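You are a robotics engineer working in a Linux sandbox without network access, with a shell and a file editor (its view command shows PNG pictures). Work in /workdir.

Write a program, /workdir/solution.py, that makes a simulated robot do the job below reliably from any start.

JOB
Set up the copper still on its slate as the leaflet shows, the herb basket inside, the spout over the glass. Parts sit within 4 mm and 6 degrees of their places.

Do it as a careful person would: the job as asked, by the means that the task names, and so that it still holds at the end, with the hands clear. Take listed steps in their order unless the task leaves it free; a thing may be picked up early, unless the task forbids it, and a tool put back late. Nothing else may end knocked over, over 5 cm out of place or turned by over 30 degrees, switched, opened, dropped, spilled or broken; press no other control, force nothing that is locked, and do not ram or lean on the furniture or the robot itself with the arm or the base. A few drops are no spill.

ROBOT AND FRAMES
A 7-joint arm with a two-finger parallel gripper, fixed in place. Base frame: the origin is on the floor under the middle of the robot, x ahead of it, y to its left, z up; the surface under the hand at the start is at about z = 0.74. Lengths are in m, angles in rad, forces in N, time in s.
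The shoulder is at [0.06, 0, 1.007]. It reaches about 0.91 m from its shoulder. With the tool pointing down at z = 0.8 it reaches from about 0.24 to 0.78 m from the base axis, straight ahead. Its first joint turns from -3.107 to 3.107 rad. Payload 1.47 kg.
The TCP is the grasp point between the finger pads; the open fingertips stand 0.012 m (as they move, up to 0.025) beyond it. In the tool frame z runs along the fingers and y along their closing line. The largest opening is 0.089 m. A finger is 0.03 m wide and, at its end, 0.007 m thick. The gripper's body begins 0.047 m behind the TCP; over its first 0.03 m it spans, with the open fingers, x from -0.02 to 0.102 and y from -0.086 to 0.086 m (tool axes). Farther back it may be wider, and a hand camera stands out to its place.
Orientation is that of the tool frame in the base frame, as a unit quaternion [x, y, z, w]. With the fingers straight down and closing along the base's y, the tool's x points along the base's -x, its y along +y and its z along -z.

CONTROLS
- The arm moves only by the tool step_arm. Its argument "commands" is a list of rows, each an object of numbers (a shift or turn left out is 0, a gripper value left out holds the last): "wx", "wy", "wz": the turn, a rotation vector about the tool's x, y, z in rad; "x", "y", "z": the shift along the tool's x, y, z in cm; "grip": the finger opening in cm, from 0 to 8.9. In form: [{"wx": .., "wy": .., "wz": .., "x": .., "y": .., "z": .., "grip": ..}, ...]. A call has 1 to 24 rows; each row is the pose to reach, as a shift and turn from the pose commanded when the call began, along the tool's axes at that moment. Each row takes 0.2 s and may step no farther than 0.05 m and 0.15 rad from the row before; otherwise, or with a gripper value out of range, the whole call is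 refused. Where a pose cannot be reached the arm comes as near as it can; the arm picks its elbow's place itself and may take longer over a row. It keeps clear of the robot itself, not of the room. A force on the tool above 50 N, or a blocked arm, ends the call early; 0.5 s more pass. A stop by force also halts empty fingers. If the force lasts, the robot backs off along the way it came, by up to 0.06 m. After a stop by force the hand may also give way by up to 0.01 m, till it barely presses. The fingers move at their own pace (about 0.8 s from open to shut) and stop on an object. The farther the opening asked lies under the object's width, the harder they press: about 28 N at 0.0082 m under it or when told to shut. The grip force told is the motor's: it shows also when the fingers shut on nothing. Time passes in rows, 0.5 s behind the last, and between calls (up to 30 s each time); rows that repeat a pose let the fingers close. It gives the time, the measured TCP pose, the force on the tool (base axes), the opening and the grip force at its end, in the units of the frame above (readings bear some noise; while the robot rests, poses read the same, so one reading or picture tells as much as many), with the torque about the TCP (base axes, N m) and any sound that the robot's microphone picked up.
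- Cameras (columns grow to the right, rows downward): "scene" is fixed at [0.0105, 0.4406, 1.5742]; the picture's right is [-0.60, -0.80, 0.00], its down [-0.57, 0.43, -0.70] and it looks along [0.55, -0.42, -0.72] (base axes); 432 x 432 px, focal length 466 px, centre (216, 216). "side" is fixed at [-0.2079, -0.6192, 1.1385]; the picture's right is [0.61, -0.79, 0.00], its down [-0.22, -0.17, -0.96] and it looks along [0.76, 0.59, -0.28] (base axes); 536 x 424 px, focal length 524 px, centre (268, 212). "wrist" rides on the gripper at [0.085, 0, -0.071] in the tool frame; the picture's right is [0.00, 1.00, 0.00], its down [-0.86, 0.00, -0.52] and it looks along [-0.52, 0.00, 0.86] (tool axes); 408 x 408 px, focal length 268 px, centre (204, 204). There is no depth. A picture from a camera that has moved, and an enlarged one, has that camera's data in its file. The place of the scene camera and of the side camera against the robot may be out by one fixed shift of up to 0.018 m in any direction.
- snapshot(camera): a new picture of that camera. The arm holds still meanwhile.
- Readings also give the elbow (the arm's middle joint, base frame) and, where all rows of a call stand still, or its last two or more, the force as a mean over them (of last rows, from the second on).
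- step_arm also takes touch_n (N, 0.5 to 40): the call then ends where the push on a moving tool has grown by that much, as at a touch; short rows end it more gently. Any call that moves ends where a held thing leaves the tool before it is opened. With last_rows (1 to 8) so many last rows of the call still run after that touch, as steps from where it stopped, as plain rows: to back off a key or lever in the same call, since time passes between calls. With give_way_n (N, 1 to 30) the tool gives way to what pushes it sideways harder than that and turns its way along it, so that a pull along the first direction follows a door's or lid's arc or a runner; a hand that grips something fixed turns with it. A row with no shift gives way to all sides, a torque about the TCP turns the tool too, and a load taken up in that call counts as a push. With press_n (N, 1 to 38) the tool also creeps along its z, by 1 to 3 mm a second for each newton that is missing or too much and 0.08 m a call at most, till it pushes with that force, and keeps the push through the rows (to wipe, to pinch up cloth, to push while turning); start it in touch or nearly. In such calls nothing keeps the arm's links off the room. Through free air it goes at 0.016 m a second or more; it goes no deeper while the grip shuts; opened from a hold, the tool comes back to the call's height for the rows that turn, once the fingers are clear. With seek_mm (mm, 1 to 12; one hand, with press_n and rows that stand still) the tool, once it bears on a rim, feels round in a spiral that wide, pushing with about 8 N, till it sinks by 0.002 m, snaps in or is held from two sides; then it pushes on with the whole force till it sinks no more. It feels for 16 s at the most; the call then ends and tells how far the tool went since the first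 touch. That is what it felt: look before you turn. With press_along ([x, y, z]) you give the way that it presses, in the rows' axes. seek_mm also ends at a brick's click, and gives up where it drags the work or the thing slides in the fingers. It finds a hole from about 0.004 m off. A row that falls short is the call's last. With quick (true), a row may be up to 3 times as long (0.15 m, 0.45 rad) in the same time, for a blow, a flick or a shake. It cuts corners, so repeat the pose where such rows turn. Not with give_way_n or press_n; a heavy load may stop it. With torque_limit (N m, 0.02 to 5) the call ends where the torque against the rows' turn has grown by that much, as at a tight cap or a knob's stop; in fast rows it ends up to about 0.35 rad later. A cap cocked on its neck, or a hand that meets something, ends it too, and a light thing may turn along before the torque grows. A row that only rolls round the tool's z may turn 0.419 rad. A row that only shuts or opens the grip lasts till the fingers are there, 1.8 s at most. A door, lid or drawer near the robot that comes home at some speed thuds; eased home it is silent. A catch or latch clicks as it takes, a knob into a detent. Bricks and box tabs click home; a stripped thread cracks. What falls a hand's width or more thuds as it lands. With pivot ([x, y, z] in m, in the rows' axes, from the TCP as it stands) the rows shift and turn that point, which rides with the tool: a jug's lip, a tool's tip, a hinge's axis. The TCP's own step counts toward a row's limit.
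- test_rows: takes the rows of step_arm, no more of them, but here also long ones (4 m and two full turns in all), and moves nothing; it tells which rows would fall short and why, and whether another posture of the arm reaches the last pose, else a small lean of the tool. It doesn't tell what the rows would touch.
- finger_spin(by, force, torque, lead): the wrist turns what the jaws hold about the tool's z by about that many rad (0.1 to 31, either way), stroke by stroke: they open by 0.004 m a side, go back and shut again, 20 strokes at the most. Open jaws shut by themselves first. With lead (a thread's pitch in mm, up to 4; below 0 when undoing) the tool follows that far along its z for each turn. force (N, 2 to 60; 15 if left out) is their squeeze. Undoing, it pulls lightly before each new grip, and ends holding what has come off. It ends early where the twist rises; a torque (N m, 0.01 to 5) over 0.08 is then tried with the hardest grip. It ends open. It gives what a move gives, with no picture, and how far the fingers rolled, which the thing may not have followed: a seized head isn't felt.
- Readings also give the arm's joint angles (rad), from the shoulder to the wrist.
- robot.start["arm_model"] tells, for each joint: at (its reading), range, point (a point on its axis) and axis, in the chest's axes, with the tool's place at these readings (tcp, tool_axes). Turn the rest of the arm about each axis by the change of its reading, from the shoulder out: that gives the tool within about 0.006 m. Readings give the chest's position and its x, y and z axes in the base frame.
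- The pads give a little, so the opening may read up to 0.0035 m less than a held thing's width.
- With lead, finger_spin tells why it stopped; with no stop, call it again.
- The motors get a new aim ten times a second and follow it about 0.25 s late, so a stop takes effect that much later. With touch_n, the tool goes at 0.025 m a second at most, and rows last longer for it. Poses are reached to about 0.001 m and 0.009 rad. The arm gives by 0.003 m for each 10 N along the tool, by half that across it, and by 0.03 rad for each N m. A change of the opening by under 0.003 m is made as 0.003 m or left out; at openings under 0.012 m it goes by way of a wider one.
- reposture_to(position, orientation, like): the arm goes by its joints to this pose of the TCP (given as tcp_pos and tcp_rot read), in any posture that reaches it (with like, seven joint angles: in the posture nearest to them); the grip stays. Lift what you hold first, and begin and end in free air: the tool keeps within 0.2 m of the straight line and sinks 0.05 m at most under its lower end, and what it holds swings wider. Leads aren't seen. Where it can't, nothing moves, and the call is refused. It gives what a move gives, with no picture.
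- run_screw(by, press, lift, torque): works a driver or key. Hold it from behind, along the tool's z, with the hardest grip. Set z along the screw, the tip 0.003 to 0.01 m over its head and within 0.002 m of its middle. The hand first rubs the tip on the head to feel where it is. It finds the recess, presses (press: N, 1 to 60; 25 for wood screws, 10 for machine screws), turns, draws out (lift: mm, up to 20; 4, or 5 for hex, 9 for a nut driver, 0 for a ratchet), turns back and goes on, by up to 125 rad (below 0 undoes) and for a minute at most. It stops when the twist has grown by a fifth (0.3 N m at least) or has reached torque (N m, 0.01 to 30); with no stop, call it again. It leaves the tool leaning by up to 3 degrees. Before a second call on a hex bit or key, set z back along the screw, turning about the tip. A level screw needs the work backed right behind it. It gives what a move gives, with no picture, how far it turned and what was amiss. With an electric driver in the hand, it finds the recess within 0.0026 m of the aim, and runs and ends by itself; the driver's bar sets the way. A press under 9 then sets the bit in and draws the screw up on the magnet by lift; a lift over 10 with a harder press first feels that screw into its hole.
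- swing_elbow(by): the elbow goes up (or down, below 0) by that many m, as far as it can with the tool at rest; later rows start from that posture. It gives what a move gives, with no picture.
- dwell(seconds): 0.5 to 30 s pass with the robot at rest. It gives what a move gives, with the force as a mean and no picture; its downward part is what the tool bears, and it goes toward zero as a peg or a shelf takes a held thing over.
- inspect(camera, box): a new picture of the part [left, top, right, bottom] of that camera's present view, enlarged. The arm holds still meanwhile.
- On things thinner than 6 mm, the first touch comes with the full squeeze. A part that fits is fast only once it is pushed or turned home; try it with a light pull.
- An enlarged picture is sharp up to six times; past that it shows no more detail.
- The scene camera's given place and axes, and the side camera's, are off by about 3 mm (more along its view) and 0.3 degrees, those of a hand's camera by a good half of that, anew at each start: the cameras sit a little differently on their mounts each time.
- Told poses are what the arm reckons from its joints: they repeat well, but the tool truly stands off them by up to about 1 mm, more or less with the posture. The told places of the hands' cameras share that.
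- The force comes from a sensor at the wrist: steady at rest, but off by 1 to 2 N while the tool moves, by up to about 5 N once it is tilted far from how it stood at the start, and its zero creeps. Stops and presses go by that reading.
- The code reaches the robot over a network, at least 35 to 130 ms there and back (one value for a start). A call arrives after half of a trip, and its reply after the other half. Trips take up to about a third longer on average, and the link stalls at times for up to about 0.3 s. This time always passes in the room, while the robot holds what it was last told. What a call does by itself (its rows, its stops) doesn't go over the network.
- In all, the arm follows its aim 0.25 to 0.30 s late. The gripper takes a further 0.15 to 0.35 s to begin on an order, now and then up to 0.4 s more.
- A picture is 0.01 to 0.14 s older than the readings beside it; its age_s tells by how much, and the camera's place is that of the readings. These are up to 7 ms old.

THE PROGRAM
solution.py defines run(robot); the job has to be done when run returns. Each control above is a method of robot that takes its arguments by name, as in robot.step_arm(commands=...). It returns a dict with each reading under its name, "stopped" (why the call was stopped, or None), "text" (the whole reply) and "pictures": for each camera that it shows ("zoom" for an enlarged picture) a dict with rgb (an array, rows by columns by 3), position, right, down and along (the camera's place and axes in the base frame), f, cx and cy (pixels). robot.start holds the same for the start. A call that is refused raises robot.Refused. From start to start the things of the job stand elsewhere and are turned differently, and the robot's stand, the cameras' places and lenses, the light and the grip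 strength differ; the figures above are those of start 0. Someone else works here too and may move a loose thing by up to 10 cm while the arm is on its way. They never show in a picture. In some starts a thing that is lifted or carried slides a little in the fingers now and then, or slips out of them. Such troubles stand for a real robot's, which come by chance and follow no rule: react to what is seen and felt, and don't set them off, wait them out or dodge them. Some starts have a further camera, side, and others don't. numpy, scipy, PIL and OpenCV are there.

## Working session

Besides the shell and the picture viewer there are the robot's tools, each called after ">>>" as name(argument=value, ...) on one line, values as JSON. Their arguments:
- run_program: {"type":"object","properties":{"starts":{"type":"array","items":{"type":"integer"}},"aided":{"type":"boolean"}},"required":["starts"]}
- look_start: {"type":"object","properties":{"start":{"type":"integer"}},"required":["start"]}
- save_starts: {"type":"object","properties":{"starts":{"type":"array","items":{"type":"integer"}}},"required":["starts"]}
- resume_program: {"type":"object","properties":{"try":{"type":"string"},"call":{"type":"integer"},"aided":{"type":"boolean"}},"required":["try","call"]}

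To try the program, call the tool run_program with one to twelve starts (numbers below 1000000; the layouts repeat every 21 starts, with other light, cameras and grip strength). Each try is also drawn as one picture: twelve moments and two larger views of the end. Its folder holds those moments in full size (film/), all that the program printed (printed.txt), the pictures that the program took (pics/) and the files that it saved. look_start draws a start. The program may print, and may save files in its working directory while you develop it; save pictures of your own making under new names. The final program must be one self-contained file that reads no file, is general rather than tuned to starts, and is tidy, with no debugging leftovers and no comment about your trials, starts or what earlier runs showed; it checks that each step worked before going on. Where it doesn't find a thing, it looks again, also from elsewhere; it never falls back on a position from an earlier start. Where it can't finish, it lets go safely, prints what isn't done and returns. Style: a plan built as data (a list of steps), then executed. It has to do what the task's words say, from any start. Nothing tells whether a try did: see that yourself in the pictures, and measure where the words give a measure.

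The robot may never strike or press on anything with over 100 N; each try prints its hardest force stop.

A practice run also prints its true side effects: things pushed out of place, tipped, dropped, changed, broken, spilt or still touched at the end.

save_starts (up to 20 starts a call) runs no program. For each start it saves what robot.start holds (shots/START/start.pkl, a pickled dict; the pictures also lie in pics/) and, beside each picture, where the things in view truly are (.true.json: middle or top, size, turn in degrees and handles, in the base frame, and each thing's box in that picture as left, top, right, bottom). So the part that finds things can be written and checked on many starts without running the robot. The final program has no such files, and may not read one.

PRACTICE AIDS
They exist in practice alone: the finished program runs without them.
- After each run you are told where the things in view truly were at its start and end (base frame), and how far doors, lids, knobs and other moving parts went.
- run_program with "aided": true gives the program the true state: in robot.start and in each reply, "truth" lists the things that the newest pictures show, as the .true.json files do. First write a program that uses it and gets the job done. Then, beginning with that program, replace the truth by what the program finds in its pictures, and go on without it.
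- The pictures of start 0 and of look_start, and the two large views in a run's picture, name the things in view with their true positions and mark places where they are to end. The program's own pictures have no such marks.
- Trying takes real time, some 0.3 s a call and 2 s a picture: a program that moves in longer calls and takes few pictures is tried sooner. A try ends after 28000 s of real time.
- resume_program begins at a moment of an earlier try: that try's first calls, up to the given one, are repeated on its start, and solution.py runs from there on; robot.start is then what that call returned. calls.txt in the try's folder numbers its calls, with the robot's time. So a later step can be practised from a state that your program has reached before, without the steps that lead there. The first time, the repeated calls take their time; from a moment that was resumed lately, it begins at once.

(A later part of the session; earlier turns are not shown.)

View /workdir/pics/m.png

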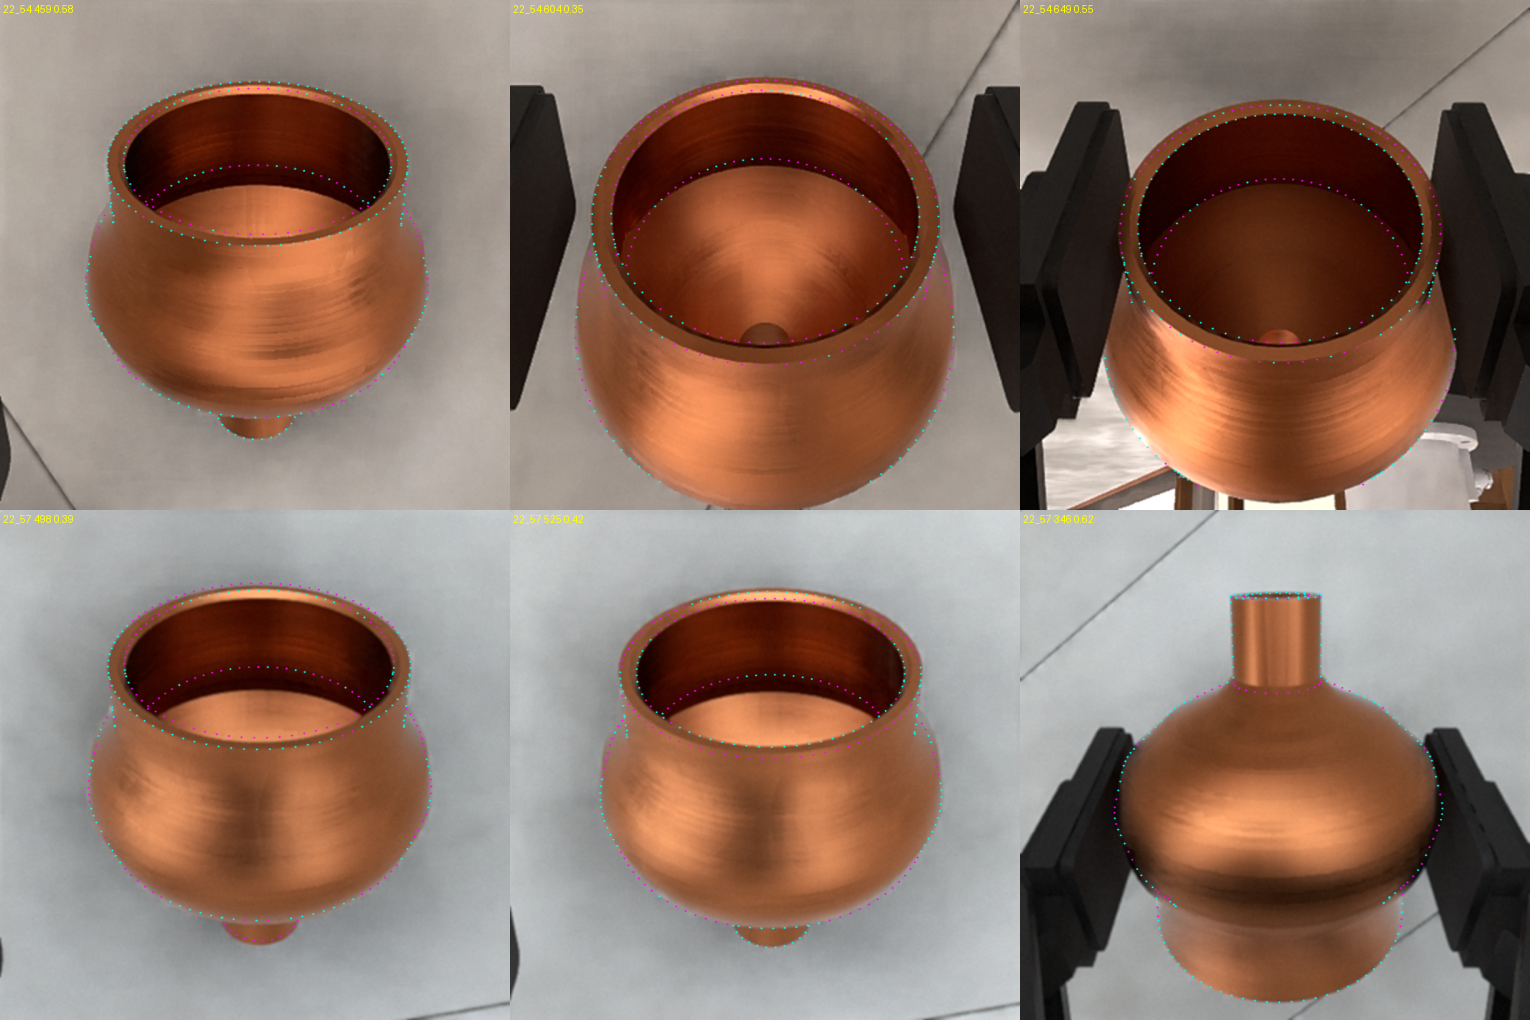

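```bash
cd /workdir; ls; ls src; wc -l src/m*.py; cat src/build.py; cat src/ed.py; cat src/fp.sh
```

```text
dev
final_v14.py
lay.py
pics
runs
shots
solution.py
src
src_v11
src_v12
src_v13
src_v14
start0
brief.py
build.py
dbg.py
ed.py
fp.sh
h_drop.py
m1.py
m2.py
m3.py
m4.py
m5.py
m6.py
m7.py
t_cal.py
t_cal2.py
t_case.py
t_depth.py
t_fall.py
t_fallplan.py
t_find.py
t_g1.py
t_hough.py
t_leaf.py
t_lie.py
t_load.py
t_pipe.py
t_plan.py
t_prof.py
t_replay.py
t_stat.py
t_study.py
t_sv.py
t_txt.py
tail.py
tl.sh
tp.sh
  277 src/m1.py
  144 src/m2.py
  141 src/m3.py
  251 src/m4.py
  262 src/m5.py
  201 src/m6.py
  484 src/m7.py
 1760 total
import re,sys,glob
final='final' in sys.argv
parts=[]
for f in sorted(glob.glob('/workdir/src/m[0-9].py')):
    s=open(f).read()
    s=re.sub(r'^from m\d import \*\n','',s)
    parts.append(s.rstrip()+'\n')
s='\n\n'.join(parts)
if final: s=re.sub(r'^ *trace\(.*\n','',s,flags=re.M)
else: s+=open('/workdir/src/tail.py').read()
open('/workdir/solution.py','w').write(s)
print(len(s.split('\n')),'lines')
for a in sys.argv[1:]:
    if a.endswith('.py'): open('/workdir/solution.py','a').write(open(a).read())
def sub(f,a,b,c=1):
    s=open(f).read(); assert a in s,(f,a); open(f,'w').write(s.replace(a,b,c))
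def cut(f,a,b,new):
    s=open(f).read(); i=s.index(a); j=s.index(b,i) if b else len(s); open(f,'w').write(s[:i]+new+s[j:])
export OMP_NUM_THREADS=1; n=$1; shift; (python t_fallplan.py $n 0 2 $@ > /tmp/f0.txt & python t_fallplan.py $n 1 2 $@ > /tmp/f1.txt; wait); sort -n /tmp/f0.txt /tmp/f1.txt
```

```bash
cd /workdir/src; cat m7.py
```

```text
from m6 import *
# ---------------------------------------------------------------- the job

@dataclass
class Step:
    """A part and its seat. Each joint is (what bears it, a point of that, the part's point that rests there)."""
    part: str
    task: str
    joints: list
    depth: float


ORIGIN = (0, 0, 0)
PLAN = [
    Step('burner', 'burner in the big ring', [('slate', (-80, 0, 18), ORIGIN)], 6 * MM),
    Step('glass', 'glass in the end ring', [('slate', (106, 0, 18), ORIGIN)], 6 * MM),
    Step('trivet', 'trivet in its three sockets', [('slate', (-80, 0, 18), ORIGIN)], 11 * MM),
    Step('boiler', 'boiler on the trivet', [('trivet', (0, 0, 56), (0, 0, 12))], 12 * MM),
    Step('basket', 'herb basket in the boiler', [('boiler', (0, 0, 78), (0, 0, 34))], 34 * MM),
    Step('dome', 'dome on the boiler', [('boiler', (0, 0, 66), ORIGIN)], 33 * MM),
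    Step('pot', 'cooling pot in its stand, spout over the glass', [('slate', (40, 0, 68), ORIGIN)], 9 * MM),
    Step('pipe', 'pipe in dome and pot', [('dome', (0, 0, 72), (0, 0, 51)), ('pot', (0, 0, 95), (120, 0, 14))],
         14 * MM),
    Step('thermometer', 'thermometer in the pipe', [('pipe', (0, 0, 93), (0, 0, 18))], 18 * MM),
]
AXES = np.array([(-80, 0, 0), (40, 0, 0), (106, 0, 0)]) * MM  # where the parts stack up on the slate
PLAY = 0.4 * MM

# These two cannot stand on the table. Righted, they hang in a socket, turned any way, for a new grasp.
STOWING = {
    'pipe': Step('pipe', 'pipe on its holder', [('holder', (0, 0, 67), (0, 0, 51))], 14 * MM),
    'thermometer': replace(PLAN[-1], task='thermometer hung in the pipe'),
}

# From these stops the hand's camera looks straight down.
SURVEY = [tool_at(bearing * DEGREE, radius, 1.1, tilt_y=-31 * DEGREE)
          for radius, bearings in ((0.55, (-50, -30, -10, 10, 30, 50)), (0.36, (55, 20, -20, -55)))
          for bearing in bearings]
SECOND_SURVEY = [shifted(stop, -0.04 * Z - 0.07 * X) for stop in SURVEY[:6]]
AT_REST = tool_at(0, 0.3, 1.12)
BIGGEST_FIRST = ['holder', 'pipe', 'boiler', 'pot', 'dome', 'trivet', 'basket', 'burner', 'glass', 'thermometer']
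CONFIRMED = 0.45
GOES = 10


class Job:
    def __init__(self, robot):
        self.robot = robot
        self.arm = Arm(robot)
        self.things = {}
        self.planner = Planner(self.arm, self.things)
        self.built = ['slate']
        self.lost = set()
        self.grip = self.load = self.tone = self.clutter = None
        self.lens = lens = robot.start['pictures']['wrist']
        axes = Rotation.from_matrix(np.c_[lens['right'], lens['down'], lens['along']]).as_matrix()
        self.mount = inverse(self.arm.tool) @ pose(lens['position'], axes)

    # ---- looking

    def look(self, points=None, margin=0.0):
        """A new view, enlarged round the points if any are given."""
        self.arm.rest()
        tool = self.arm.tool
        camera, screens = tool @ self.mount, [hand(tool, self.arm.opening), *self.things.values()]
        if points is None:
            return View(self.robot.snapshot(camera='wrist')['pictures']['wrist'], camera, screens)
        whole = View(self.lens, camera, screens)
        pixels = whole.project(points)
        low, high = np.clip([pixels.min(0), pixels.max(0)], 0, whole.size)
        side = (high - low).max() + 2 * margin * whole.scale(points.mean(0))
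        side = int(np.clip(side, whole.size.min() / 6, whole.size.min()))
        left, top = np.clip((low + high - side) / 2, 0, whole.size - side).astype(int).tolist()
        reply = self.robot.inspect(camera='wrist', box=[left, top, left + side, top + side])
        return View(reply['pictures']['zoom'], camera, screens)

    def views_from(self, stops, points=None, margin=0.0):
        views = []
        for stop in stops:
            self.travel(stop, WIDEST)
            views.append(self.look(points, margin))
        return views

    def shift(self, names, motion):
        for name in names:
            self.things[name].pose = motion @ self.things[name].pose

    def measure(self, names, span):
        """Looks at things that stand together and refits them within the span; tells whether they showed."""
        things = [self.things[name] for name in names]
        view = self.look(np.concatenate([thing.points for thing in things]), span + 5 * MM)
        first, pivot, grain = things[0], things[0].middle, span / 8
        radius, standing = first.shape.radius, lean(first.pose) < 0.05
        turns = 0 if first.shape.round and standing else round(min(span, 0.2 * radius) / grain)
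        twists = twist_grid((shift_by(X * grain), 8), (shift_by(Y * grain), 8), (turn_by(Z * grain / radius), turns))
        start = search(things, [view], twists, pivot, grain)
        start = best_spin(first.moved(start), [view]) @ start
        freedom = on_table(3 * MM, 3 * DEGREE) + ([] if standing else any_way(0.5 * MM, 0.5 * DEGREE))
        motion, share = refine(things, [view], freedom, pivot, start)
        trace('measure', names, view, motion, share, self)
        if share > CONFIRMED:
            self.shift(names, motion)
        return share > CONFIRMED

    def spot(self, name, views):
        """Finds a standing thing in views from above, or else in further ones."""
        for stops in ([], SECOND_SURVEY):
            views += self.views_from(stops)
            finder = Finder(views, self.tone)
            thing = finder.best([finder.slid_home(guess) for guess in self.usual(name) + finder.guesses(name)])
            if thing:
                self.things[name] = thing
                for view in views:
                    view.screens.append(thing)
                return
        raise Mishap(f'the {name} is nowhere to be seen')

    def refind(self, group):
        """Finds the lowest of a group anew, and takes the others to have moved with it."""
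        base = self.things.pop(group[0])
        try:
            self.spot(base.name, self.views_from(SURVEY[:6]))
        finally:
            found = self.things.setdefault(base.name, base)
        self.shift(group[1:], found.pose @ inverse(base.pose))

    def usual(self, name):
        """The pipe as it waits on its holder; the other things have no usual place."""
        return [Thing(name, SHAPES[name], self.goal(STOWING[name]))] if name == 'pipe' else []

    def calibrate(self):
        """Measures the slate from all sides, and with it how the camera sits on the hand."""
        slate, sightings = self.things['slate'], []
        stops = self.planner.viewpoints(slate.middle, 0.3, self.mount, (-110, -40, 40, 110))
        for view in self.views_from(stops, slate.points, 10 * MM):
            seen, share = sighted(slate, view)
            trace('measure', ['slate'], view, seen.pose @ inverse(slate.pose), share, self)
            if share > CONFIRMED:
                sightings.append((view, seen))
        if len(sightings) < 2:
            raise Mishap('the slate does not show clearly')
        slate.pose, error = calibrate(slate, sightings)
        self.mount = self.mount @ error
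        trace('calibrate', ['slate'], view, error, 0, self)
        return error

    def survey(self):
        """Finds all that stands on the table."""
        self.arm.set_opening(WIDEST)
        self.arm.move(line(self.arm.tool, shifted(self.arm.tool, Z * (1.1 - self.arm.tool[2, 3])), 30 * MM))
        self.arm.reposture(SURVEY[0])
        views = self.views_from(SURVEY)
        self.tone = table_tone(views)
        self.spot('slate', views)
        self.spot('leaflet', views)
        error = self.calibrate()
        for view in views:
            view.camera = view.camera @ error
        for name in BIGGEST_FIRST:
            self.spot(name, views)
        self.clutter = Finder(views, self.tone).stray_colours()

    def study(self, name, point, hints):
        """Looks closely at a place; gives the part if it is there, however it lies."""
        shape = SHAPES[name]
        stops = self.planner.viewpoints(point, 0.24, self.mount, (-120, 0, 120))
        finder = Finder(self.views_from(stops, point[None], shape.radius + 25 * MM), self.tone)
        trace('study', [name], None, (finder.views, point, hints), 0, self)
        leanings = [pose(axes=turn(X * tilt * DEGREE) @ turn(Z * roll * DEGREE))
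                    for tilt in range(20, 180, 20) for roll in ([0] if shape.round else range(0, 360, 45))]
        near = [hint for hint in hints if np.linalg.norm(hint.middle - point) < 30 * MM]
        for tilts in (shape.rests(), leanings):
            thing = finder.best([finder.turned_home(guess) for guess in near + finder.fallen(name, point, tilts)])
            if thing and refine([thing], finder.views, any_way(MM, DEGREE), thing.middle)[1] > CONFIRMED:
                return at_rest(thing)
        return None

    def seek(self, step):
        """Looks for a part that is not where it was thought to be: close by, then everywhere."""
        name, last = step.part, self.things.pop(step.part)
        hints = self.usual(name) + [last, replace(last, pose=self.goal(step))]
        stops = ranked([(-np.linalg.norm(stop[:3, 3] - last.middle), stop) for stop in SURVEY])
        cells = np.moveaxis(np.indices(self.clutter[name].shape), 0, -1) * COARSE_CELL + AREA_LOW
        nearness = 1 / (1 + (np.linalg.norm(cells - last.middle[:2], axis=-1) / 0.25) ** 2)
        views = []
        try:
            for more in (stops[:4], stops[4:]):
                views += self.views_from(more)
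                finder = Finder(views, self.tone)
                new = finder.stray_colours()[name] - cv2.dilate(self.clutter[name], np.ones((3, 3)))
                new = cv2.GaussianBlur(np.maximum(new * nearness, 0) ** 2, (0, 0), last.shape.radius / 2 / COARSE_CELL)
                places = [(score, place + Z * (TABLE + 20 * MM))
                          for score, place in peaks(new, COARSE_CELL, 2, 1.5 * last.shape.radius)]
                places += [(1, hint.middle) for hint in hints if finder.rating(finder.turned_home(hint)) > FOUND]
                trace('seek', [name], None, (views, places, self.clutter[name]), 0, self)
                for point in ranked(places):
                    thing = self.study(name, point, hints)
                    if thing:
                        last = thing
                        self.lost.discard(name)
                        return
            raise Mishap(f'the {name} is nowhere to be seen')
        finally:
            self.things[name] = last

    # ---- handling

    def unwind(self):
        """Brings an elbow that has wandered sideways back up, in free air."""
        if abs(self.arm.joints[2]) > 1.0:
            bearing, radius = station(self.arm.tool)[:2]
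            high = tool_at(bearing, np.clip(radius, 0.42, 0.55), 1.15)
            trace('unwind', ['slate'], None, self.arm.joints, 0, self)
            self.arm.follow(self.planner.way(high, self.arm.opening))
            with contextlib.suppress(self.robot.Refused):
                self.arm.reposture(high)

    def travel(self, target, opening=None):
        if self.load:
            self.arm.move(self.planner.way(target, self.arm.opening, self.load))
            self.things[self.load.name].pose = self.arm.tool @ self.load.pose
        else:
            self.unwind()
            self.arm.move(self.planner.way(target, max(opening, self.arm.opening)))
            if abs(opening - self.arm.opening) > 2 * MM:
                self.arm.set_opening(opening)

    def group(self, step):
        """The things that stand together at the step's seat, the lowest first."""
        return ['holder'] if step is STOWING['pipe'] else self.built

    def plumbed(self, point):
        """The point moved within a joint's play toward the slate's nearest axis, so that plays do not add up."""
        off = min((carry(self.things['slate'].pose, AXES) - point) * [1, 1, 0], key=np.linalg.norm)
        return point + unit(off) * min(np.linalg.norm(off), PLAY)

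    def goal(self, step):
        """The part's pose on its seat, from where its bearers stand now."""
        seats = np.array([carry(self.things[name].pose, np.array(at) * MM) for name, at, _ in step.joints])
        if step in PLAN:
            seats = np.array([self.plumbed(seat) for seat in seats])
        own = np.mean([point for _, _, point in step.joints], axis=0) * MM
        span = seats[-1] - seats[0]
        yaw = np.arctan2(span[1], span[0]) if len(seats) > 1 else heading(self.things[self.group(step)[0]].pose)
        return upright(seats.mean(0) - turn(Z * yaw) @ own, yaw)

    def destinations(self, step, seat=True):
        """Where the part may be brought, the best first: its seat, upright aside, less tipped, or just turned."""
        def aside(attitudes, drop=0.0):
            return Destination(np.array([shifted(settled(shape, axes, spot), Z * drop) for axes in attitudes]))

        part, stowing = self.things[step.part], STOWING.get(step.part)
        shape, spot, tipped = part.shape, self.planner.free_spot(part), lean(part.pose)
        yaws = [turn(Z * yaw * DEGREE) for yaw in range(0, 360, 20)]
        turned = [yaw @ part.pose[:3, :3] for yaw in yaws]
        better = []
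        if seat and (tipped < 0.4 or step.part == 'thermometer'):
            better.append(Destination(alike(self.goal(step), shape.period), step, step.depth))
        if stowing and (seat or step.part == 'pipe'):
            better.append(Destination(self.planner.hanging(part, self.goal(stowing)), stowing, stowing.depth))
        if not stowing:
            better.append(aside(yaws))
        if tipped > 100 * DEGREE and step.part != 'pipe':
            for rest, drop in itertools.product(sorted(shape.rests()[1:], key=lean), (0, 10 * MM)):
                rolls = alike(rest, shape.period % FULL_TURN)[:, :3, :3]
                if lean(rest) < tipped - 0.4:
                    better.append(aside([yaw @ roll for yaw in yaws[::2] for roll in rolls], drop))
        yield from better
        handy = [axes for axes in turned if any(
            self.planner.grasp(replace(part, pose=settled(shape, axes, spot)), other, 15) for other in better)]
        for attitudes, drop in itertools.product(filter(None, (handy, turned)), (0, 12 * MM)):
            yield aside(attitudes, drop)

    def choose(self, step):
        """The grip and grasp that get the part farthest."""
        part = self.things[step.part]
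        for destination in self.destinations(step):
            choice = self.planner.grasp(part, destination, 15) or self.planner.grasp(part, destination, 5)
            if choice:
                return choice
        raise Mishap(f'there is no way to take the {step.part}')

    def pick(self, step):
        name, part = step.part, self.things[step.part]
        self.lost.add(name)
        for _ in range(3):
            planned = part.pose
            self.grip, grasp = self.choose(step)
            self.travel(backed(planned @ grasp, HOVER), self.grip.opening)
            if not self.measure([name], 12 * MM):
                raise Mishap(f'the {name} is not where it was')
            if np.dot(apart(planned, part.pose), [1, 0.05]) < 6 * MM:
                break
        grip, tool = self.grip, part.pose @ grasp
        try:
            self.arm.move(line(self.arm.tool, backed(tool, HOVER - 10 * MM), 10 * MM))
            self.arm.move(line(self.arm.tool, tool, 5 * MM), touch_n=4)
            self.arm.settle(tool)
            if not self.measure([name], 3 * MM):
                raise Mishap(f'the {name} is not between the fingers')
            self.arm.set_opening(grip.width - 12 * MM)
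            trace('gripped', [name], None, None, self.arm.opening, self)
            if abs(self.arm.opening - grip.width) > 3.5 * MM:
                raise Mishap(f'the fingers missed the {name}')
        except Mishap:
            self.arm.set_opening(grip.opening)
            self.arm.follow(line(self.arm.tool, backed(tool, HOVER), 10 * MM))
            raise
        self.load = part.moved(inverse(self.arm.tool))
        self.load.pose[1, 3] -= carry(self.load.pose, grip.low)[1]  # the fingers centre it
        self.arm.move(line(self.arm.tool, shifted(self.arm.tool, self.planner.way_out(self.load)), 8 * MM))

    def holding(self):
        return bool(self.load) and self.arm.opening > max(self.grip.width - 5 * MM, 2 * MM)

    def check_load(self):
        """Measures how the part lies in the fingers; gives the view, or None if it does not show."""
        name, grip = self.load.name, self.grip
        part = self.things[name]
        view = self.look(self.load.moved(self.arm.tool).points, 12 * MM)
        part.pose = self.arm.tool @ self.load.pose
        if not self.holding():
            raise Mishap(f'the {name} slipped out')
        x, y, z = self.arm.tool[:3, :3].T
        pivot, axis = carry(part.pose, (grip.low + grip.high) / 2), part.pose[:3, :3] @ grip.axis
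        freedom = [shift_by(x * 0.7 * MM), shift_by(z * 0.7 * MM), shift_by(y * 0.2 * MM), turn_by(y * 0.7 * DEGREE),
                   turn_by(axis * 2 * DEGREE), turn_by(np.cross(axis, y) * 0.2 * DEGREE)]
        rolls = twist_grid((turn_by(axis * DEGREE), 0 if part.shape.round else 8))
        slides = twist_grid((shift_by(x * MM), 7), (shift_by(z * 1.5 * MM), 7), (turn_by(y * 2 * DEGREE), 6))
        finder, slid = Finder([view], self.tone), np.eye(4)
        for twists in (rolls, slides, rolls):
            slid = motion_of(twists[finder.match(part.moved(slid), twists, pivot, MM).argmax()], pivot) @ slid
        unmoved, slid = (refine([part], [view], freedom, pivot, start)[0] for start in (np.eye(4), slid))
        start = slid if finder.rating(part.moved(slid)) > 1.06 * finder.rating(part.moved(unmoved)) else unmoved
        motion, share = refine([part], [view], freedom, pivot, best_spin(part.moved(start), [view], doubt=1) @ start)
        trace('load', [name], view, motion, share, self)
        if share < CONFIRMED:
            return None
        self.shift([name], motion)
        self.load = part.moved(inverse(self.arm.tool))
        return view

    def aim(self, goal, height=0.0):
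        """The tool's pose that holds the load that high over the goal."""
        return shifted(goal, Z * height) @ inverse(self.load.pose)

    def lower(self, home):
        """Lowers the load till it bears; tells whether the tool has got home."""
        short = np.inf
        while True:
            below = shifted(self.arm.tool, Z * (home[2, 3] - 3 * MM - self.arm.tool[2, 3]))
            self.arm.follow(line(self.arm.tool, below, MM), touch_n=4)
            before, short = short, self.arm.tool[2, 3] - home[2, 3]
            trace('lowered', [self.load.name], None, None, short / MM, self)
            if not self.holding():
                raise Mishap(f'the {self.load.name} slipped out')
            if short < 2 * MM or short > before - 0.7 * MM:
                return short < 2.5 * MM

    def release(self):
        """Opens the fingers and draws the hand back."""
        self.things[self.load.name].pose = self.arm.tool @ self.load.pose
        self.load = None
        self.arm.set_opening(self.grip.opening)
        self.arm.follow(line(self.arm.tool, backed(self.arm.tool, HOVER), 10 * MM))

    def seat(self, step, goal):
        """Puts the load on its seat; tells whether it went home."""
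        def sitting():
            period = self.load.shape.period if step in PLAN else 0
            return nearest_alike(self.arm.tool @ self.load.pose, self.goal(step), period)

        group = self.group(step)
        self.travel(self.aim(goal, step.depth + LIFT))
        if not self.measure(group, 6 * MM):
            self.refind(group)
            raise Mishap(f'the {group[0]} was not where it had been')
        self.check_load()
        for _ in range(3):
            self.arm.move(line(self.arm.tool, self.aim(sitting(), step.depth + 4 * MM), 8 * MM))
            view = self.check_load()
            if not view:
                return False
            for name, at, _ in step.joints:
                bearer = self.things[name]
                joint = carry(bearer.pose, np.array(at) * MM)
                motion, share = refine([bearer], [view], on_table(0.5 * MM, 0.1 * DEGREE), joint)
                trace('measure', [name], view, motion, share, self)
                if share > CONFIRMED:
                    self.shift([name], motion)
            self.arm.settle(self.aim(sitting(), step.depth + 4 * MM))
            if self.lower(self.aim(sitting())):
                return True
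        self.arm.move(line(self.arm.tool, shifted(self.arm.tool, Z * (step.depth + 4 * MM)), 5 * MM))
        return False

    def set_down(self, goal):
        """Puts the load on the table."""
        self.travel(self.aim(goal, LIFT))
        self.check_load()
        self.arm.move(line(self.arm.tool, self.aim(goal, 6 * MM), 8 * MM))
        self.lower(self.aim(goal))
        return True

    def deliver(self, step, seat=True):
        """Leaves the load at the best destination that takes it; tells whether that is its seat."""
        for destination in self.destinations(step, seat):
            goal, _ = self.planner.goal(self.load, self.grip, inverse(self.load.pose), destination, slack=MM)
            if goal is not None and (self.seat(destination.step, goal) if destination.step else self.set_down(goal)):
                self.release()
                if lean(goal) < 0.05 and destination.step is not STOWING['pipe']:  # the pipe sags there
                    self.things[step.part] = at_rest(self.things[step.part])
                    self.lost.discard(step.part)
                return destination.step is step
        raise Mishap(f'there is no place for the {step.part}')

    def sits(self, step):
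        """Looks whether the part is on its seat."""
        part = self.things[step.part]
        part.pose = goal = nearest_alike(part.pose, self.goal(step), part.shape.period)
        if self.arm.tool[2, 2] > -np.cos(25 * DEGREE):  # a tilted hand sees too little of the top
            for stop in itertools.islice(self.planner.viewpoints(part.middle, 0.2, self.mount, (0, 60, -60)), 1):
                self.travel(stop, WIDEST)
        return self.measure([step.part], 5 * MM) and np.less(apart(goal, part.pose), (3 * MM, 4 * DEGREE)).all()

    def go(self, step):
        """One go at a step, from wherever the last one ended; tells whether the part now sits."""
        if not self.holding():
            self.load = None
            if step.part in self.lost:
                self.seek(step)
            self.pick(step)
        self.check_load()
        if not self.deliver(step):
            return False
        if not self.sits(step):
            self.lost.add(step.part)
            raise Mishap(f'the {step.part} is not on its seat')
        return True

    def do(self, step):
        for _ in range(GOES):
            try:
                if self.go(step):
                    self.built.append(step.part)
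                    return
            except (Mishap, self.robot.Refused) as mishap:
                trace('MISHAP', [step.part], None, mishap, 0, self)
                print(f'Setback with the {step.part}: {mishap}.')
                self.arm.rest()
        raise Mishap(f'the {step.part} would not go to its seat')

    def let_go(self):
        """Leaves the load in a good place if there is one, and else on whatever lies below it."""
        with contextlib.suppress(Mishap, self.robot.Refused):
            self.deliver(next(step for step in PLAN if step.part == self.load.name), seat=False)
        if self.holding():
            part = self.load.moved(self.arm.tool)
            self.lower(self.aim(settled(part.shape, part.pose[:3, :3], part.middle)))
            self.release()

    def withdraw(self):
        """Puts down what is still held and takes the hand away."""
        if self.holding():
            self.let_go()
        self.load = None
        self.travel(AT_REST, WIDEST)


def run(robot):
    job = Job(robot)
    try:
        job.survey()
        for step in PLAN:
            job.do(step)
    except (Mishap, robot.Refused) as trouble:
        print(f'Stopped: {trouble}.')
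    try:
        job.withdraw()
    except (Mishap, robot.Refused) as trouble:
        print(f'The hand could not withdraw: {trouble}.')
    for step in PLAN:
        if step.part not in job.built:
            print(f'Not done: {step.task}.')
```

```bash
cd /workdir/src; cat m1.py m2.py
```

```text
"""Sets up the copper still on its slate, in the order of the leaflet.

Every thing on the table is known as a solid model. The hand's camera finds the things by
matching these models, and measures each part and its seat again just before they meet.
Lengths are in metres, apart from the model tables, which are in millimetres.
"""
import contextlib
import functools
import itertools
from dataclasses import dataclass, replace

import cv2
import numpy as np
from scipy.spatial import ConvexHull
from scipy.spatial.transform import Rotation

TABLE = 0.74
MM = 1e-3
DEGREE = np.pi / 180
FULL_TURN = 2 * np.pi
X, Y, Z = np.eye(3)


# ---------------------------------------------------------------- poses

def unit(v):
    return v / (np.linalg.norm(v, axis=-1, keepdims=True) + 1e-12)


def turn(vector):
    return cv2.Rodrigues(np.asarray(vector, float))[0]


def turn_vector(matrix):
    return Rotation.from_matrix(matrix).as_rotvec()


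def wrapped(angle, period=FULL_TURN):
    return (angle + period / 2) % period - period / 2


def pose(position=(0, 0, 0), axes=np.eye(3)):
    T = np.eye(4)
    T[:3, :3], T[:3, 3] = axes, position
    return T


def inverse(T):
    return pose(-T[:3, :3].T @ T[:3, 3], T[:3, :3].T)


def carry(T, points):
    return points @ T[:3, :3].T + T[:3, 3]


def shifted(T, shift):
    return pose(T[:3, 3] + shift, T[:3, :3])


def nudged(T, twist, pivot):
    """T turned by twist[3:] about the pivot and shifted by twist[:3]."""
    R = turn(twist[3:])
    return pose(pivot + twist[:3] + R @ (T[:3, 3] - pivot), R @ T[:3, :3])


def heading(T):
    return np.arctan2(T[1, 0] - T[0, 1], T[0, 0] + T[1, 1])


def lean(T):
    return np.arccos(np.clip(T[2, 2], -1, 1))


def upright(position, yaw=0.0):
    return pose(position, turn(Z * yaw))


def circle(count):
    angles = (np.arange(count) + 0.5) * FULL_TURN / count
    return np.c_[np.cos(angles), np.sin(angles), np.zeros(count)]


def between(a, b, spacing):
    """Evenly spread points on the line from a to b."""
    count = max(1, round(np.linalg.norm(b - a) / spacing))
    return a + ((np.arange(count) + 0.5) / count)[:, None] * (b - a)


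# ---------------------------------------------------------------- solids
# A solid gives its signed distance from points, its skin (points and normals)
# and the edges that an eye sees on it (points and directions).

class Turned:
    """A solid of revolution; its outline (r, z) runs out along the bottom, up, and back in."""
    CELL = 0.25 * MM
    RIM = 12 * MM

    def __init__(self, colour, outline, at=(0, 0)):
        self.colour = colour
        self.at = np.array([*at, 0]) * MM
        self.corners = np.array(outline, float) * MM
        self.ends = np.roll(self.corners, -1, axis=0)
        self.normals = unit(self.ends - self.corners)[:, ::-1] * [1, -1]
        self.on_axis = (self.corners[:, 0] == 0) & (self.ends[:, 0] == 0)
        lengths = np.linalg.norm(self.ends - self.corners, axis=1)
        rounded = np.minimum(lengths, np.roll(lengths, 1)) > 4.5 * MM
        bends = (self.normals * np.roll(self.normals, 1, axis=0)).sum(1)
        self.sharp = bends < np.where(rounded, 0.7, 0.93)
        self.table = None

    def tabulate(self):
        self.low = np.array([0, self.corners[:, 1].min() - self.RIM])
        shape = ((self.corners.max(0) + self.RIM - self.low) / self.CELL).astype(int) + 1
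        cells = np.indices(shape).transpose(1, 2, 0) * self.CELL + self.low
        gap, inside = np.full(shape, np.inf), np.zeros(shape, bool)
        for a, b in zip(self.corners[~self.on_axis], self.ends[~self.on_axis]):
            share = np.clip((cells - a) @ (b - a) / ((b - a) @ (b - a)), 0, 1)
            gap = np.minimum(gap, np.linalg.norm(cells - a - share[..., None] * (b - a), axis=-1))
            if a[1] != b[1]:
                r = a[0] + (cells[..., 1] - a[1]) * (b[0] - a[0]) / (b[1] - a[1])
                inside ^= ((a[1] > cells[..., 1]) != (b[1] > cells[..., 1])) & (cells[..., 0] < r)
        self.table = np.where(inside, -gap, gap)

    def distance(self, points):
        if self.table is None:
            self.tabulate()
        i = np.hypot(points[..., 0] - self.at[0], points[..., 1] - self.at[1]) / self.CELL
        j = (points[..., 2] - self.low[1]) / self.CELL
        ii, jj = np.minimum(i, self.table.shape[0] - 1), np.clip(j, 0, self.table.shape[1] - 1)
        inner = self.table[(ii + 0.5).astype(int), (jj + 0.5).astype(int)]
        beyond = np.hypot(i - ii, j - jj) * self.CELL
        return np.where(beyond > 0, np.maximum(np.hypot(inner, beyond), beyond + self.RIM), inner)

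    def skin(self, spacing):
        for a, b, n in zip(*(v[~self.on_axis] for v in (self.corners, self.ends, self.normals))):
            for r, z in between(a, b, spacing):
                ring = circle(max(4, round(FULL_TURN * r / spacing)))
                yield self.at + ring * r + Z * z, ring * n[0] + Z * n[1]

    def edges(self, eye, spacing):
        eye = eye - self.at
        for k, (r, z) in enumerate(self.corners):
            if r == 0:
                continue
            ring = circle(max(12, round(FULL_TURN * r / spacing)))
            sight = eye - (ring * r + Z * z)
            before, after = (((ring * n[0] + Z * n[1]) * sight).sum(1) > 0
                             for n in (self.normals[k - 1], self.normals[k]))
            ring = ring[before | after if self.sharp[k] else before != after]
            yield self.at + ring * r + Z * z, np.cross(Z, ring)
        for a, b, n in zip(self.corners, self.ends, self.normals):
            cosine = (n[0] * a[0] + n[1] * (a[1] - eye[2])) / (n[0] * np.hypot(*eye[:2]) + 1e-12)
            if abs(cosine) < 1 and a[0] > 0:
                for side in (-1, 1):
                    angle = np.arctan2(eye[1], eye[0]) + side * np.arccos(cosine)
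                    plane = np.array([[np.cos(angle), np.sin(angle), 0], Z])
                    points = between(a, b, spacing) @ plane
                    yield self.at + points, np.tile(unit(b - a) @ plane, (len(points), 1))


class Tube:
    """A round tube along a path of points (x, z) in the plane y = 0."""

    def __init__(self, colour, radius, path):
        self.colour, self.radius = colour, radius * MM
        points = np.insert(np.array(path, float), 1, 0, axis=1) * MM
        self.runs = list(zip(points, points[1:]))

    def distance(self, points):
        gap = np.inf
        for a, b in self.runs:
            share = np.clip((points - a) @ (b - a) / ((b - a) @ (b - a)), 0, 1)
            gap = np.minimum(gap, np.linalg.norm(points - a - share[..., None] * (b - a), axis=-1))
        return gap - self.radius

    def skin(self, spacing):
        for a, b in self.runs:
            ring = circle(8)[:, :2] @ np.array([Y, np.cross(unit(b - a), Y)])
            for middle in between(a, b, spacing):
                yield middle + ring * self.radius, ring

    def edges(self, eye, spacing):
        for a, b in self.runs:
            middles = between(a, b, spacing)
            across = unit(np.cross(b - a, eye - middles)) * self.radius
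            for side in (-1, 1):
                yield middles + side * across, np.tile(unit(b - a), (len(middles), 1))


class Block:
    """A box between two corners, in a frame of its own if one is given."""

    def __init__(self, colour, low, high, frame=np.eye(4)):
        self.colour = colour
        self.half = (np.array(high) - low) * MM / 2
        self.frame = frame @ pose((np.array(high) + low) * MM / 2)

    def distance(self, points):
        over = abs((points - self.frame[:3, 3]) @ self.frame[:3, :3]) - self.half
        return np.linalg.norm(np.maximum(over, 0), axis=-1) + np.minimum(over.max(-1), 0)

    def skin(self, spacing):
        for axis, side in itertools.product(range(3), (-1, 1)):
            spans = [np.linspace(-h, h, int(np.ceil(2 * h / spacing)) + 1) for h in self.half]
            spans[axis] = [side * self.half[axis]]
            points = np.stack(np.meshgrid(*spans), -1).reshape(-1, 3)
            yield carry(self.frame, points), np.tile(side * self.frame[:3, axis], (len(points), 1))

    def edges(self, eye, spacing):
        eye = carry(inverse(self.frame), eye)
        for axis, sides in itertools.product(range(3), itertools.product((-1, 1), repeat=2)):
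            signs = np.insert(sides, axis, 0)
            if (signs * eye > self.half).any():
                reach = np.eye(3)[axis] * self.half
                points = between(signs * self.half - reach, signs * self.half + reach, spacing)
                yield carry(self.frame, points), np.tile(self.frame[:3, axis], (len(points), 1))


class Shape:
    """A rigid thing made of solids, its body first; those not turned about its z axis are its marks.

    It looks the same after a turn about z by its period (0: by any turn)."""

    def __init__(self, solids, period=0.0, spacing=3 * MM):
        self.solids, self.period = solids, period
        self.marks = [solid for solid in solids if not isinstance(solid, Turned) or solid.at.any()]
        self.round = solids[0] not in self.marks
        self.clarity = 0.75 if solids[0].colour == 'glass' else 1.0  # how much of its edges can show
        patches = [(p, n, [s.colour] * len(p)) for s in solids for p, n in s.skin(spacing)]
        points, normals, colours = (np.concatenate(column) for column in zip(*patches))
        outside = self.distance(points + normals * 0.4 * MM) > 0
        self.points, self.normals, self.colours = points[outside], normals[outside], colours[outside]
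        self.low, self.high = points.min(0), points.max(0)
        self.middle = (self.low + self.high) / 2
        if self.round:
            self.middle[:2] = 0
        self.radius = np.linalg.norm(points - self.middle, axis=1).max()

    def distance(self, points):
        return np.min([solid.distance(points) for solid in self.solids], axis=0)

    @functools.cache
    def rests(self):
        """The poses in which the shape can stand or lie on the table, upright first."""
        planes, centre = ConvexHull(self.points).equations, self.points.mean(0)
        found = [upright(Z * TABLE)]
        for *down, offset in planes[np.argsort(-planes @ np.r_[centre, 1])]:
            foot = centre - np.multiply(down, centre @ down + offset)
            T = pose(Z * (TABLE - offset), Rotation.align_vectors([-Z], [down])[0].as_matrix())
            known = any(abs(lean(T) - lean(U)) < 0.2 and (self.round or T[2, :3] @ U[2, :3] > 0.9) for U in found)
            if not known and (planes @ np.r_[foot, 1]).max() < 0.2 * MM:
                found.append(T)
        return found

    def hides(self, points, eye):
        """Which of the points this shape hides from the eye (both in the shape's frame)."""
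        rays = unit(eye - points)
        nearest = ((self.middle - points) * rays).sum(1)
        miss = np.linalg.norm(points + rays * nearest[:, None] - self.middle, axis=1)
        half = np.sqrt(np.maximum(self.radius ** 2 - miss ** 2, 0))
        reach = np.maximum(nearest - half, 0.8 * MM)
        end = np.minimum(nearest + half, np.linalg.norm(eye - points, axis=1))
        hidden, live = np.zeros(len(points), bool), np.flatnonzero(reach < end)
        while len(live):
            gap = self.distance(points[live] + rays[live] * reach[live, None])
            hidden[live] = gap < -0.25 * MM
            reach[live] += np.maximum(gap, 1.2 * MM)
            live = live[~hidden[live] & (reach[live] < end[live])]
        return hidden

    def edges(self, eye, spacing, marks_only=False):
        """Points and directions of the edges that show from the eye."""
        solids = self.marks if marks_only else self.solids
        found = [edge for solid in solids for edge in solid.edges(eye, spacing)]
        points, directions = (np.concatenate(column) for column in zip(*found))
        shown = ~self.hides(points, eye)
        return points[shown], directions[shown]
from m1 import *
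# ---------------------------------------------------------------- the still and what stands by it

def rod(colour, radius, low, high, at=(0, 0)):
    return Turned(colour, [(0, low), (radius, low), (radius, high), (0, high)], at)


def peg(colour, radius, low, high, at=(0, 0)):
    """A rod with a tapered foot."""
    return Turned(colour, [(0, low), (radius - 1.6, low), (radius, low + 3.7), (radius, high), (0, high)], at)


def collar(colour, radius, bore, low, high, at=(0, 0)):
    """A ring with a chamfered mouth."""
    return Turned(colour, [(bore, low), (radius, low), (radius, high), (bore + 1.3, high),
                           (bore, high - 1.6)], at)


def panel(colour, left, bottom, right, top):
    """A rectangle printed on the leaflet."""
    return Block(colour, (left, -0.1, bottom), (right, 0, top), SHEET)


SHEET = pose((0, -92 * MM, 4 * MM), turn(X * -29 * DEGREE))
LEGS = 45.5 * np.array([(0, 1), (-0.866, -0.5), (0.866, -0.5)])

SHAPES = {
    'slate': Shape([
        Block('slate', (-144, -64.3, 0), (144, 64.3, 18)),
        collar('brass', 24.45, 20.65, 18, 24, (-80, 0)),
        collar('brass', 22.45, 18.6, 18, 24, (106, 0)),
        *[collar('brass', 8, 4.05, 18, 29, leg + (-80, 0)) for leg in LEGS],
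        rod('copper', 34, 18, 68, (40, 0)),
        collar('brass', 34, 28.75, 68, 77, (40, 0))], FULL_TURN, 5 * MM),
    'holder': Shape([
        Block('wood', (-19.7, -24.7, 0), (189.8, 24.7, 11.7)),
        collar('wood', 11.8, 5.6, 11.7, 67),
        collar('wood', 11.8, 5.6, 11.7, 30, (120, 0)),
        collar('wood', 7.9, 3.2, 11.7, 33, (170, 0))], FULL_TURN, 5 * MM),
    'leaflet': Shape([
        Block('paper', (-210, 0, 0), (210, 4, 297), SHEET),
        panel('paper', -202, 6, 202, 94), panel('paper', -202, 181, 202, 268),
        panel('paper', -101, 6, 0, 268), panel('paper', 101, 6, 202, 268),
        panel('slate', 108, 23, 198, 63)], FULL_TURN, 10 * MM),
    'burner': Shape([
        Turned('brass', [(0, 0), (18.4, 0), (19.85, 1.5), (19.85, 20), (7.9, 27), (6, 27), (6, 31), (0, 31)]),
        Turned('pale', [(0, 31), (3, 31), (3.55, 37), (0, 37)])]),
    'glass': Shape([
        Turned('glass', [(0, 0), (16.6, 0), (18.1, 2.3), (19.9, 42.2), (21, 43.2), (20, 44.3), (18.9, 43.2),
                         (16, 6.3), (0, 6.3)])]),
    'trivet': Shape([
        collar('iron', 42.25, 36.8, 42, 56),
        *[peg('iron', 3.4, 0, 54, leg) for leg in LEGS]], FULL_TURN / 3),
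    'boiler': Shape([
        Turned('copper', [(0, 0), (30, 0), (35.3, 4), (35.3, 9), (41.7, 10), (45.8, 19), (46.5, 28), (45.5, 37),
                          (42.1, 45), (34.3, 54), (25, 60), (25, 63), (28.9, 63), (28.9, 66), (25, 66),
                          (24.9, 77), (24.2, 78), (21.3, 78), (21.3, 4), (0, 4)])]),
    'basket': Shape([
        Turned('steel', [(0, 0), (17.6, 0), (20.65, 3), (20.65, 34), (0, 34)]),
        rod('pale', 23.7, 34, 36),
        Turned('herb', [(0, 36), (19.9, 36), (13, 37.7), (0, 37.7)]),
        Turned('pale', [(0, 37.7), (6, 37.7), (6, 52.8), (4.5, 54.8), (0, 54.8)])]),
    'dome': Shape([
        Turned('copper', [(0, 20), (25.8, 20), (25.8, 0), (28.9, 0), (28.9, 14), (33.5, 21), (35.75, 29),
                          (33.5, 37), (24.35, 46), (9.5, 53.5), (9.5, 72), (6.85, 72), (5.55, 70.3),
                          (5.55, 22), (0, 22)])]),
    'pot': Shape([
        Turned('copper', [(0, 0), (26, 0), (27.9, 2), (27.9, 70), (29.1, 71.5), (28, 73), (26.5, 71.5),
                          (0, 71.5)]),
        collar('copper', 9.6, 5.5, 60, 95),
        Tube('brass', 2.5, [(27, 20.9), (56.8, 17.1), (58.8, 14.6), (61.4, 6.5)])], FULL_TURN),
    'pipe': Shape([
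        peg('copper', 4.95, 0, 14, (120, 0)), rod('brass', 8.45, 14, 18, (120, 0)),
        peg('copper', 4.95, 37, 51), rod('brass', 8.45, 51, 55),
        rod('copper', 7, 55, 73), collar('brass', 7, 3, 73, 93),
        Tube('copper', 4.95, [(4, 63.3), (33, 76.1), (39, 77.8), (46, 78), (100, 67.35), (108, 64.4),
                              (114, 60.3), (117.1, 55), (120, 47), (120, 18)])], FULL_TURN),
    'thermometer': Shape([
        Turned('steel', [(0, 0), (1.3, 0), (2.6, 3), (2.6, 17.7), (14.95, 21), (14.95, 31.9), (0, 31.9)]),
        rod('pale', 13, 31, 32),
        Block('red', (1, -0.5, 31), (7.8, 0.5, 32.1), upright((0, 0, 0), 198 * DEGREE))], FULL_TURN),
}


@dataclass(eq=False)
class Thing:
    name: str
    shape: Shape
    pose: np.ndarray

    @property
    def middle(self):
        return carry(self.pose, self.shape.middle)

    @property
    def points(self):
        return carry(self.pose, self.shape.points)

    def moved(self, motion):
        return replace(self, pose=motion @ self.pose)

    def distance(self, points):
        return self.shape.distance(carry(inverse(self.pose), points))

    def hides(self, points, eye):
        back = inverse(self.pose)
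        return self.shape.hides(carry(back, points), carry(back, eye))


# ---------------------------------------------------------------- the hand, in the tool's frame

WIDEST = 0.0889
PAD = np.array([(x, 0, z) for x in range(-14, 15, 2) for z in range(-29, 0, 2)]) * MM  # from the fingertip's middle


def fingertip(opening):
    """How far the fingertips stand beyond the TCP."""
    return np.sqrt(0.055 ** 2 - (opening / 2 - 0.009) ** 2) - 0.030


@functools.lru_cache(maxsize=None)
def hand_shape(opening_mm):
    y, z = opening_mm / 2, fingertip(opening_mm * MM) / MM
    finger = [(16, y, y + 7, z - 42, z), (8, y + 7, y + 14, z - 42, z - 8), (15, y + 2, y + 26, z - 58, z - 38),
              (11, y + 2, y + 38, z - 68, z - 48), (7, 20, min(87, y + 51), -90, z - 58)]
    boxes = [((-x, min(side * a, side * b), low), (x, max(side * a, side * b), high))
             for x, a, b, low, high in finger for side in (-1, 1)]
    boxes += [((-24, -52, -100), (30, 52, -46)), ((-45, -52, -250), (45, 52, -100)),
              ((-58, -18, -118), (-24, 18, -80))]
    return Shape([Block('iron', low, high) for low, high in boxes], FULL_TURN, 25 * MM)


CAMERA_SHAPE = Shape([Block('iron', (74, -15, -98), (111, 15, -64)), Block('iron', (35, -6, -127), (80, 6, -85))],
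                     FULL_TURN, 25 * MM)


@functools.lru_cache(maxsize=None)
def hand_corners(opening_mm):
    points = np.r_[hand_shape(opening_mm).points, CAMERA_SHAPE.points]
    return points[ConvexHull(points).vertices]


def hand(tool, opening):
    return Thing('hand', hand_shape(round(opening / MM)), tool)
```

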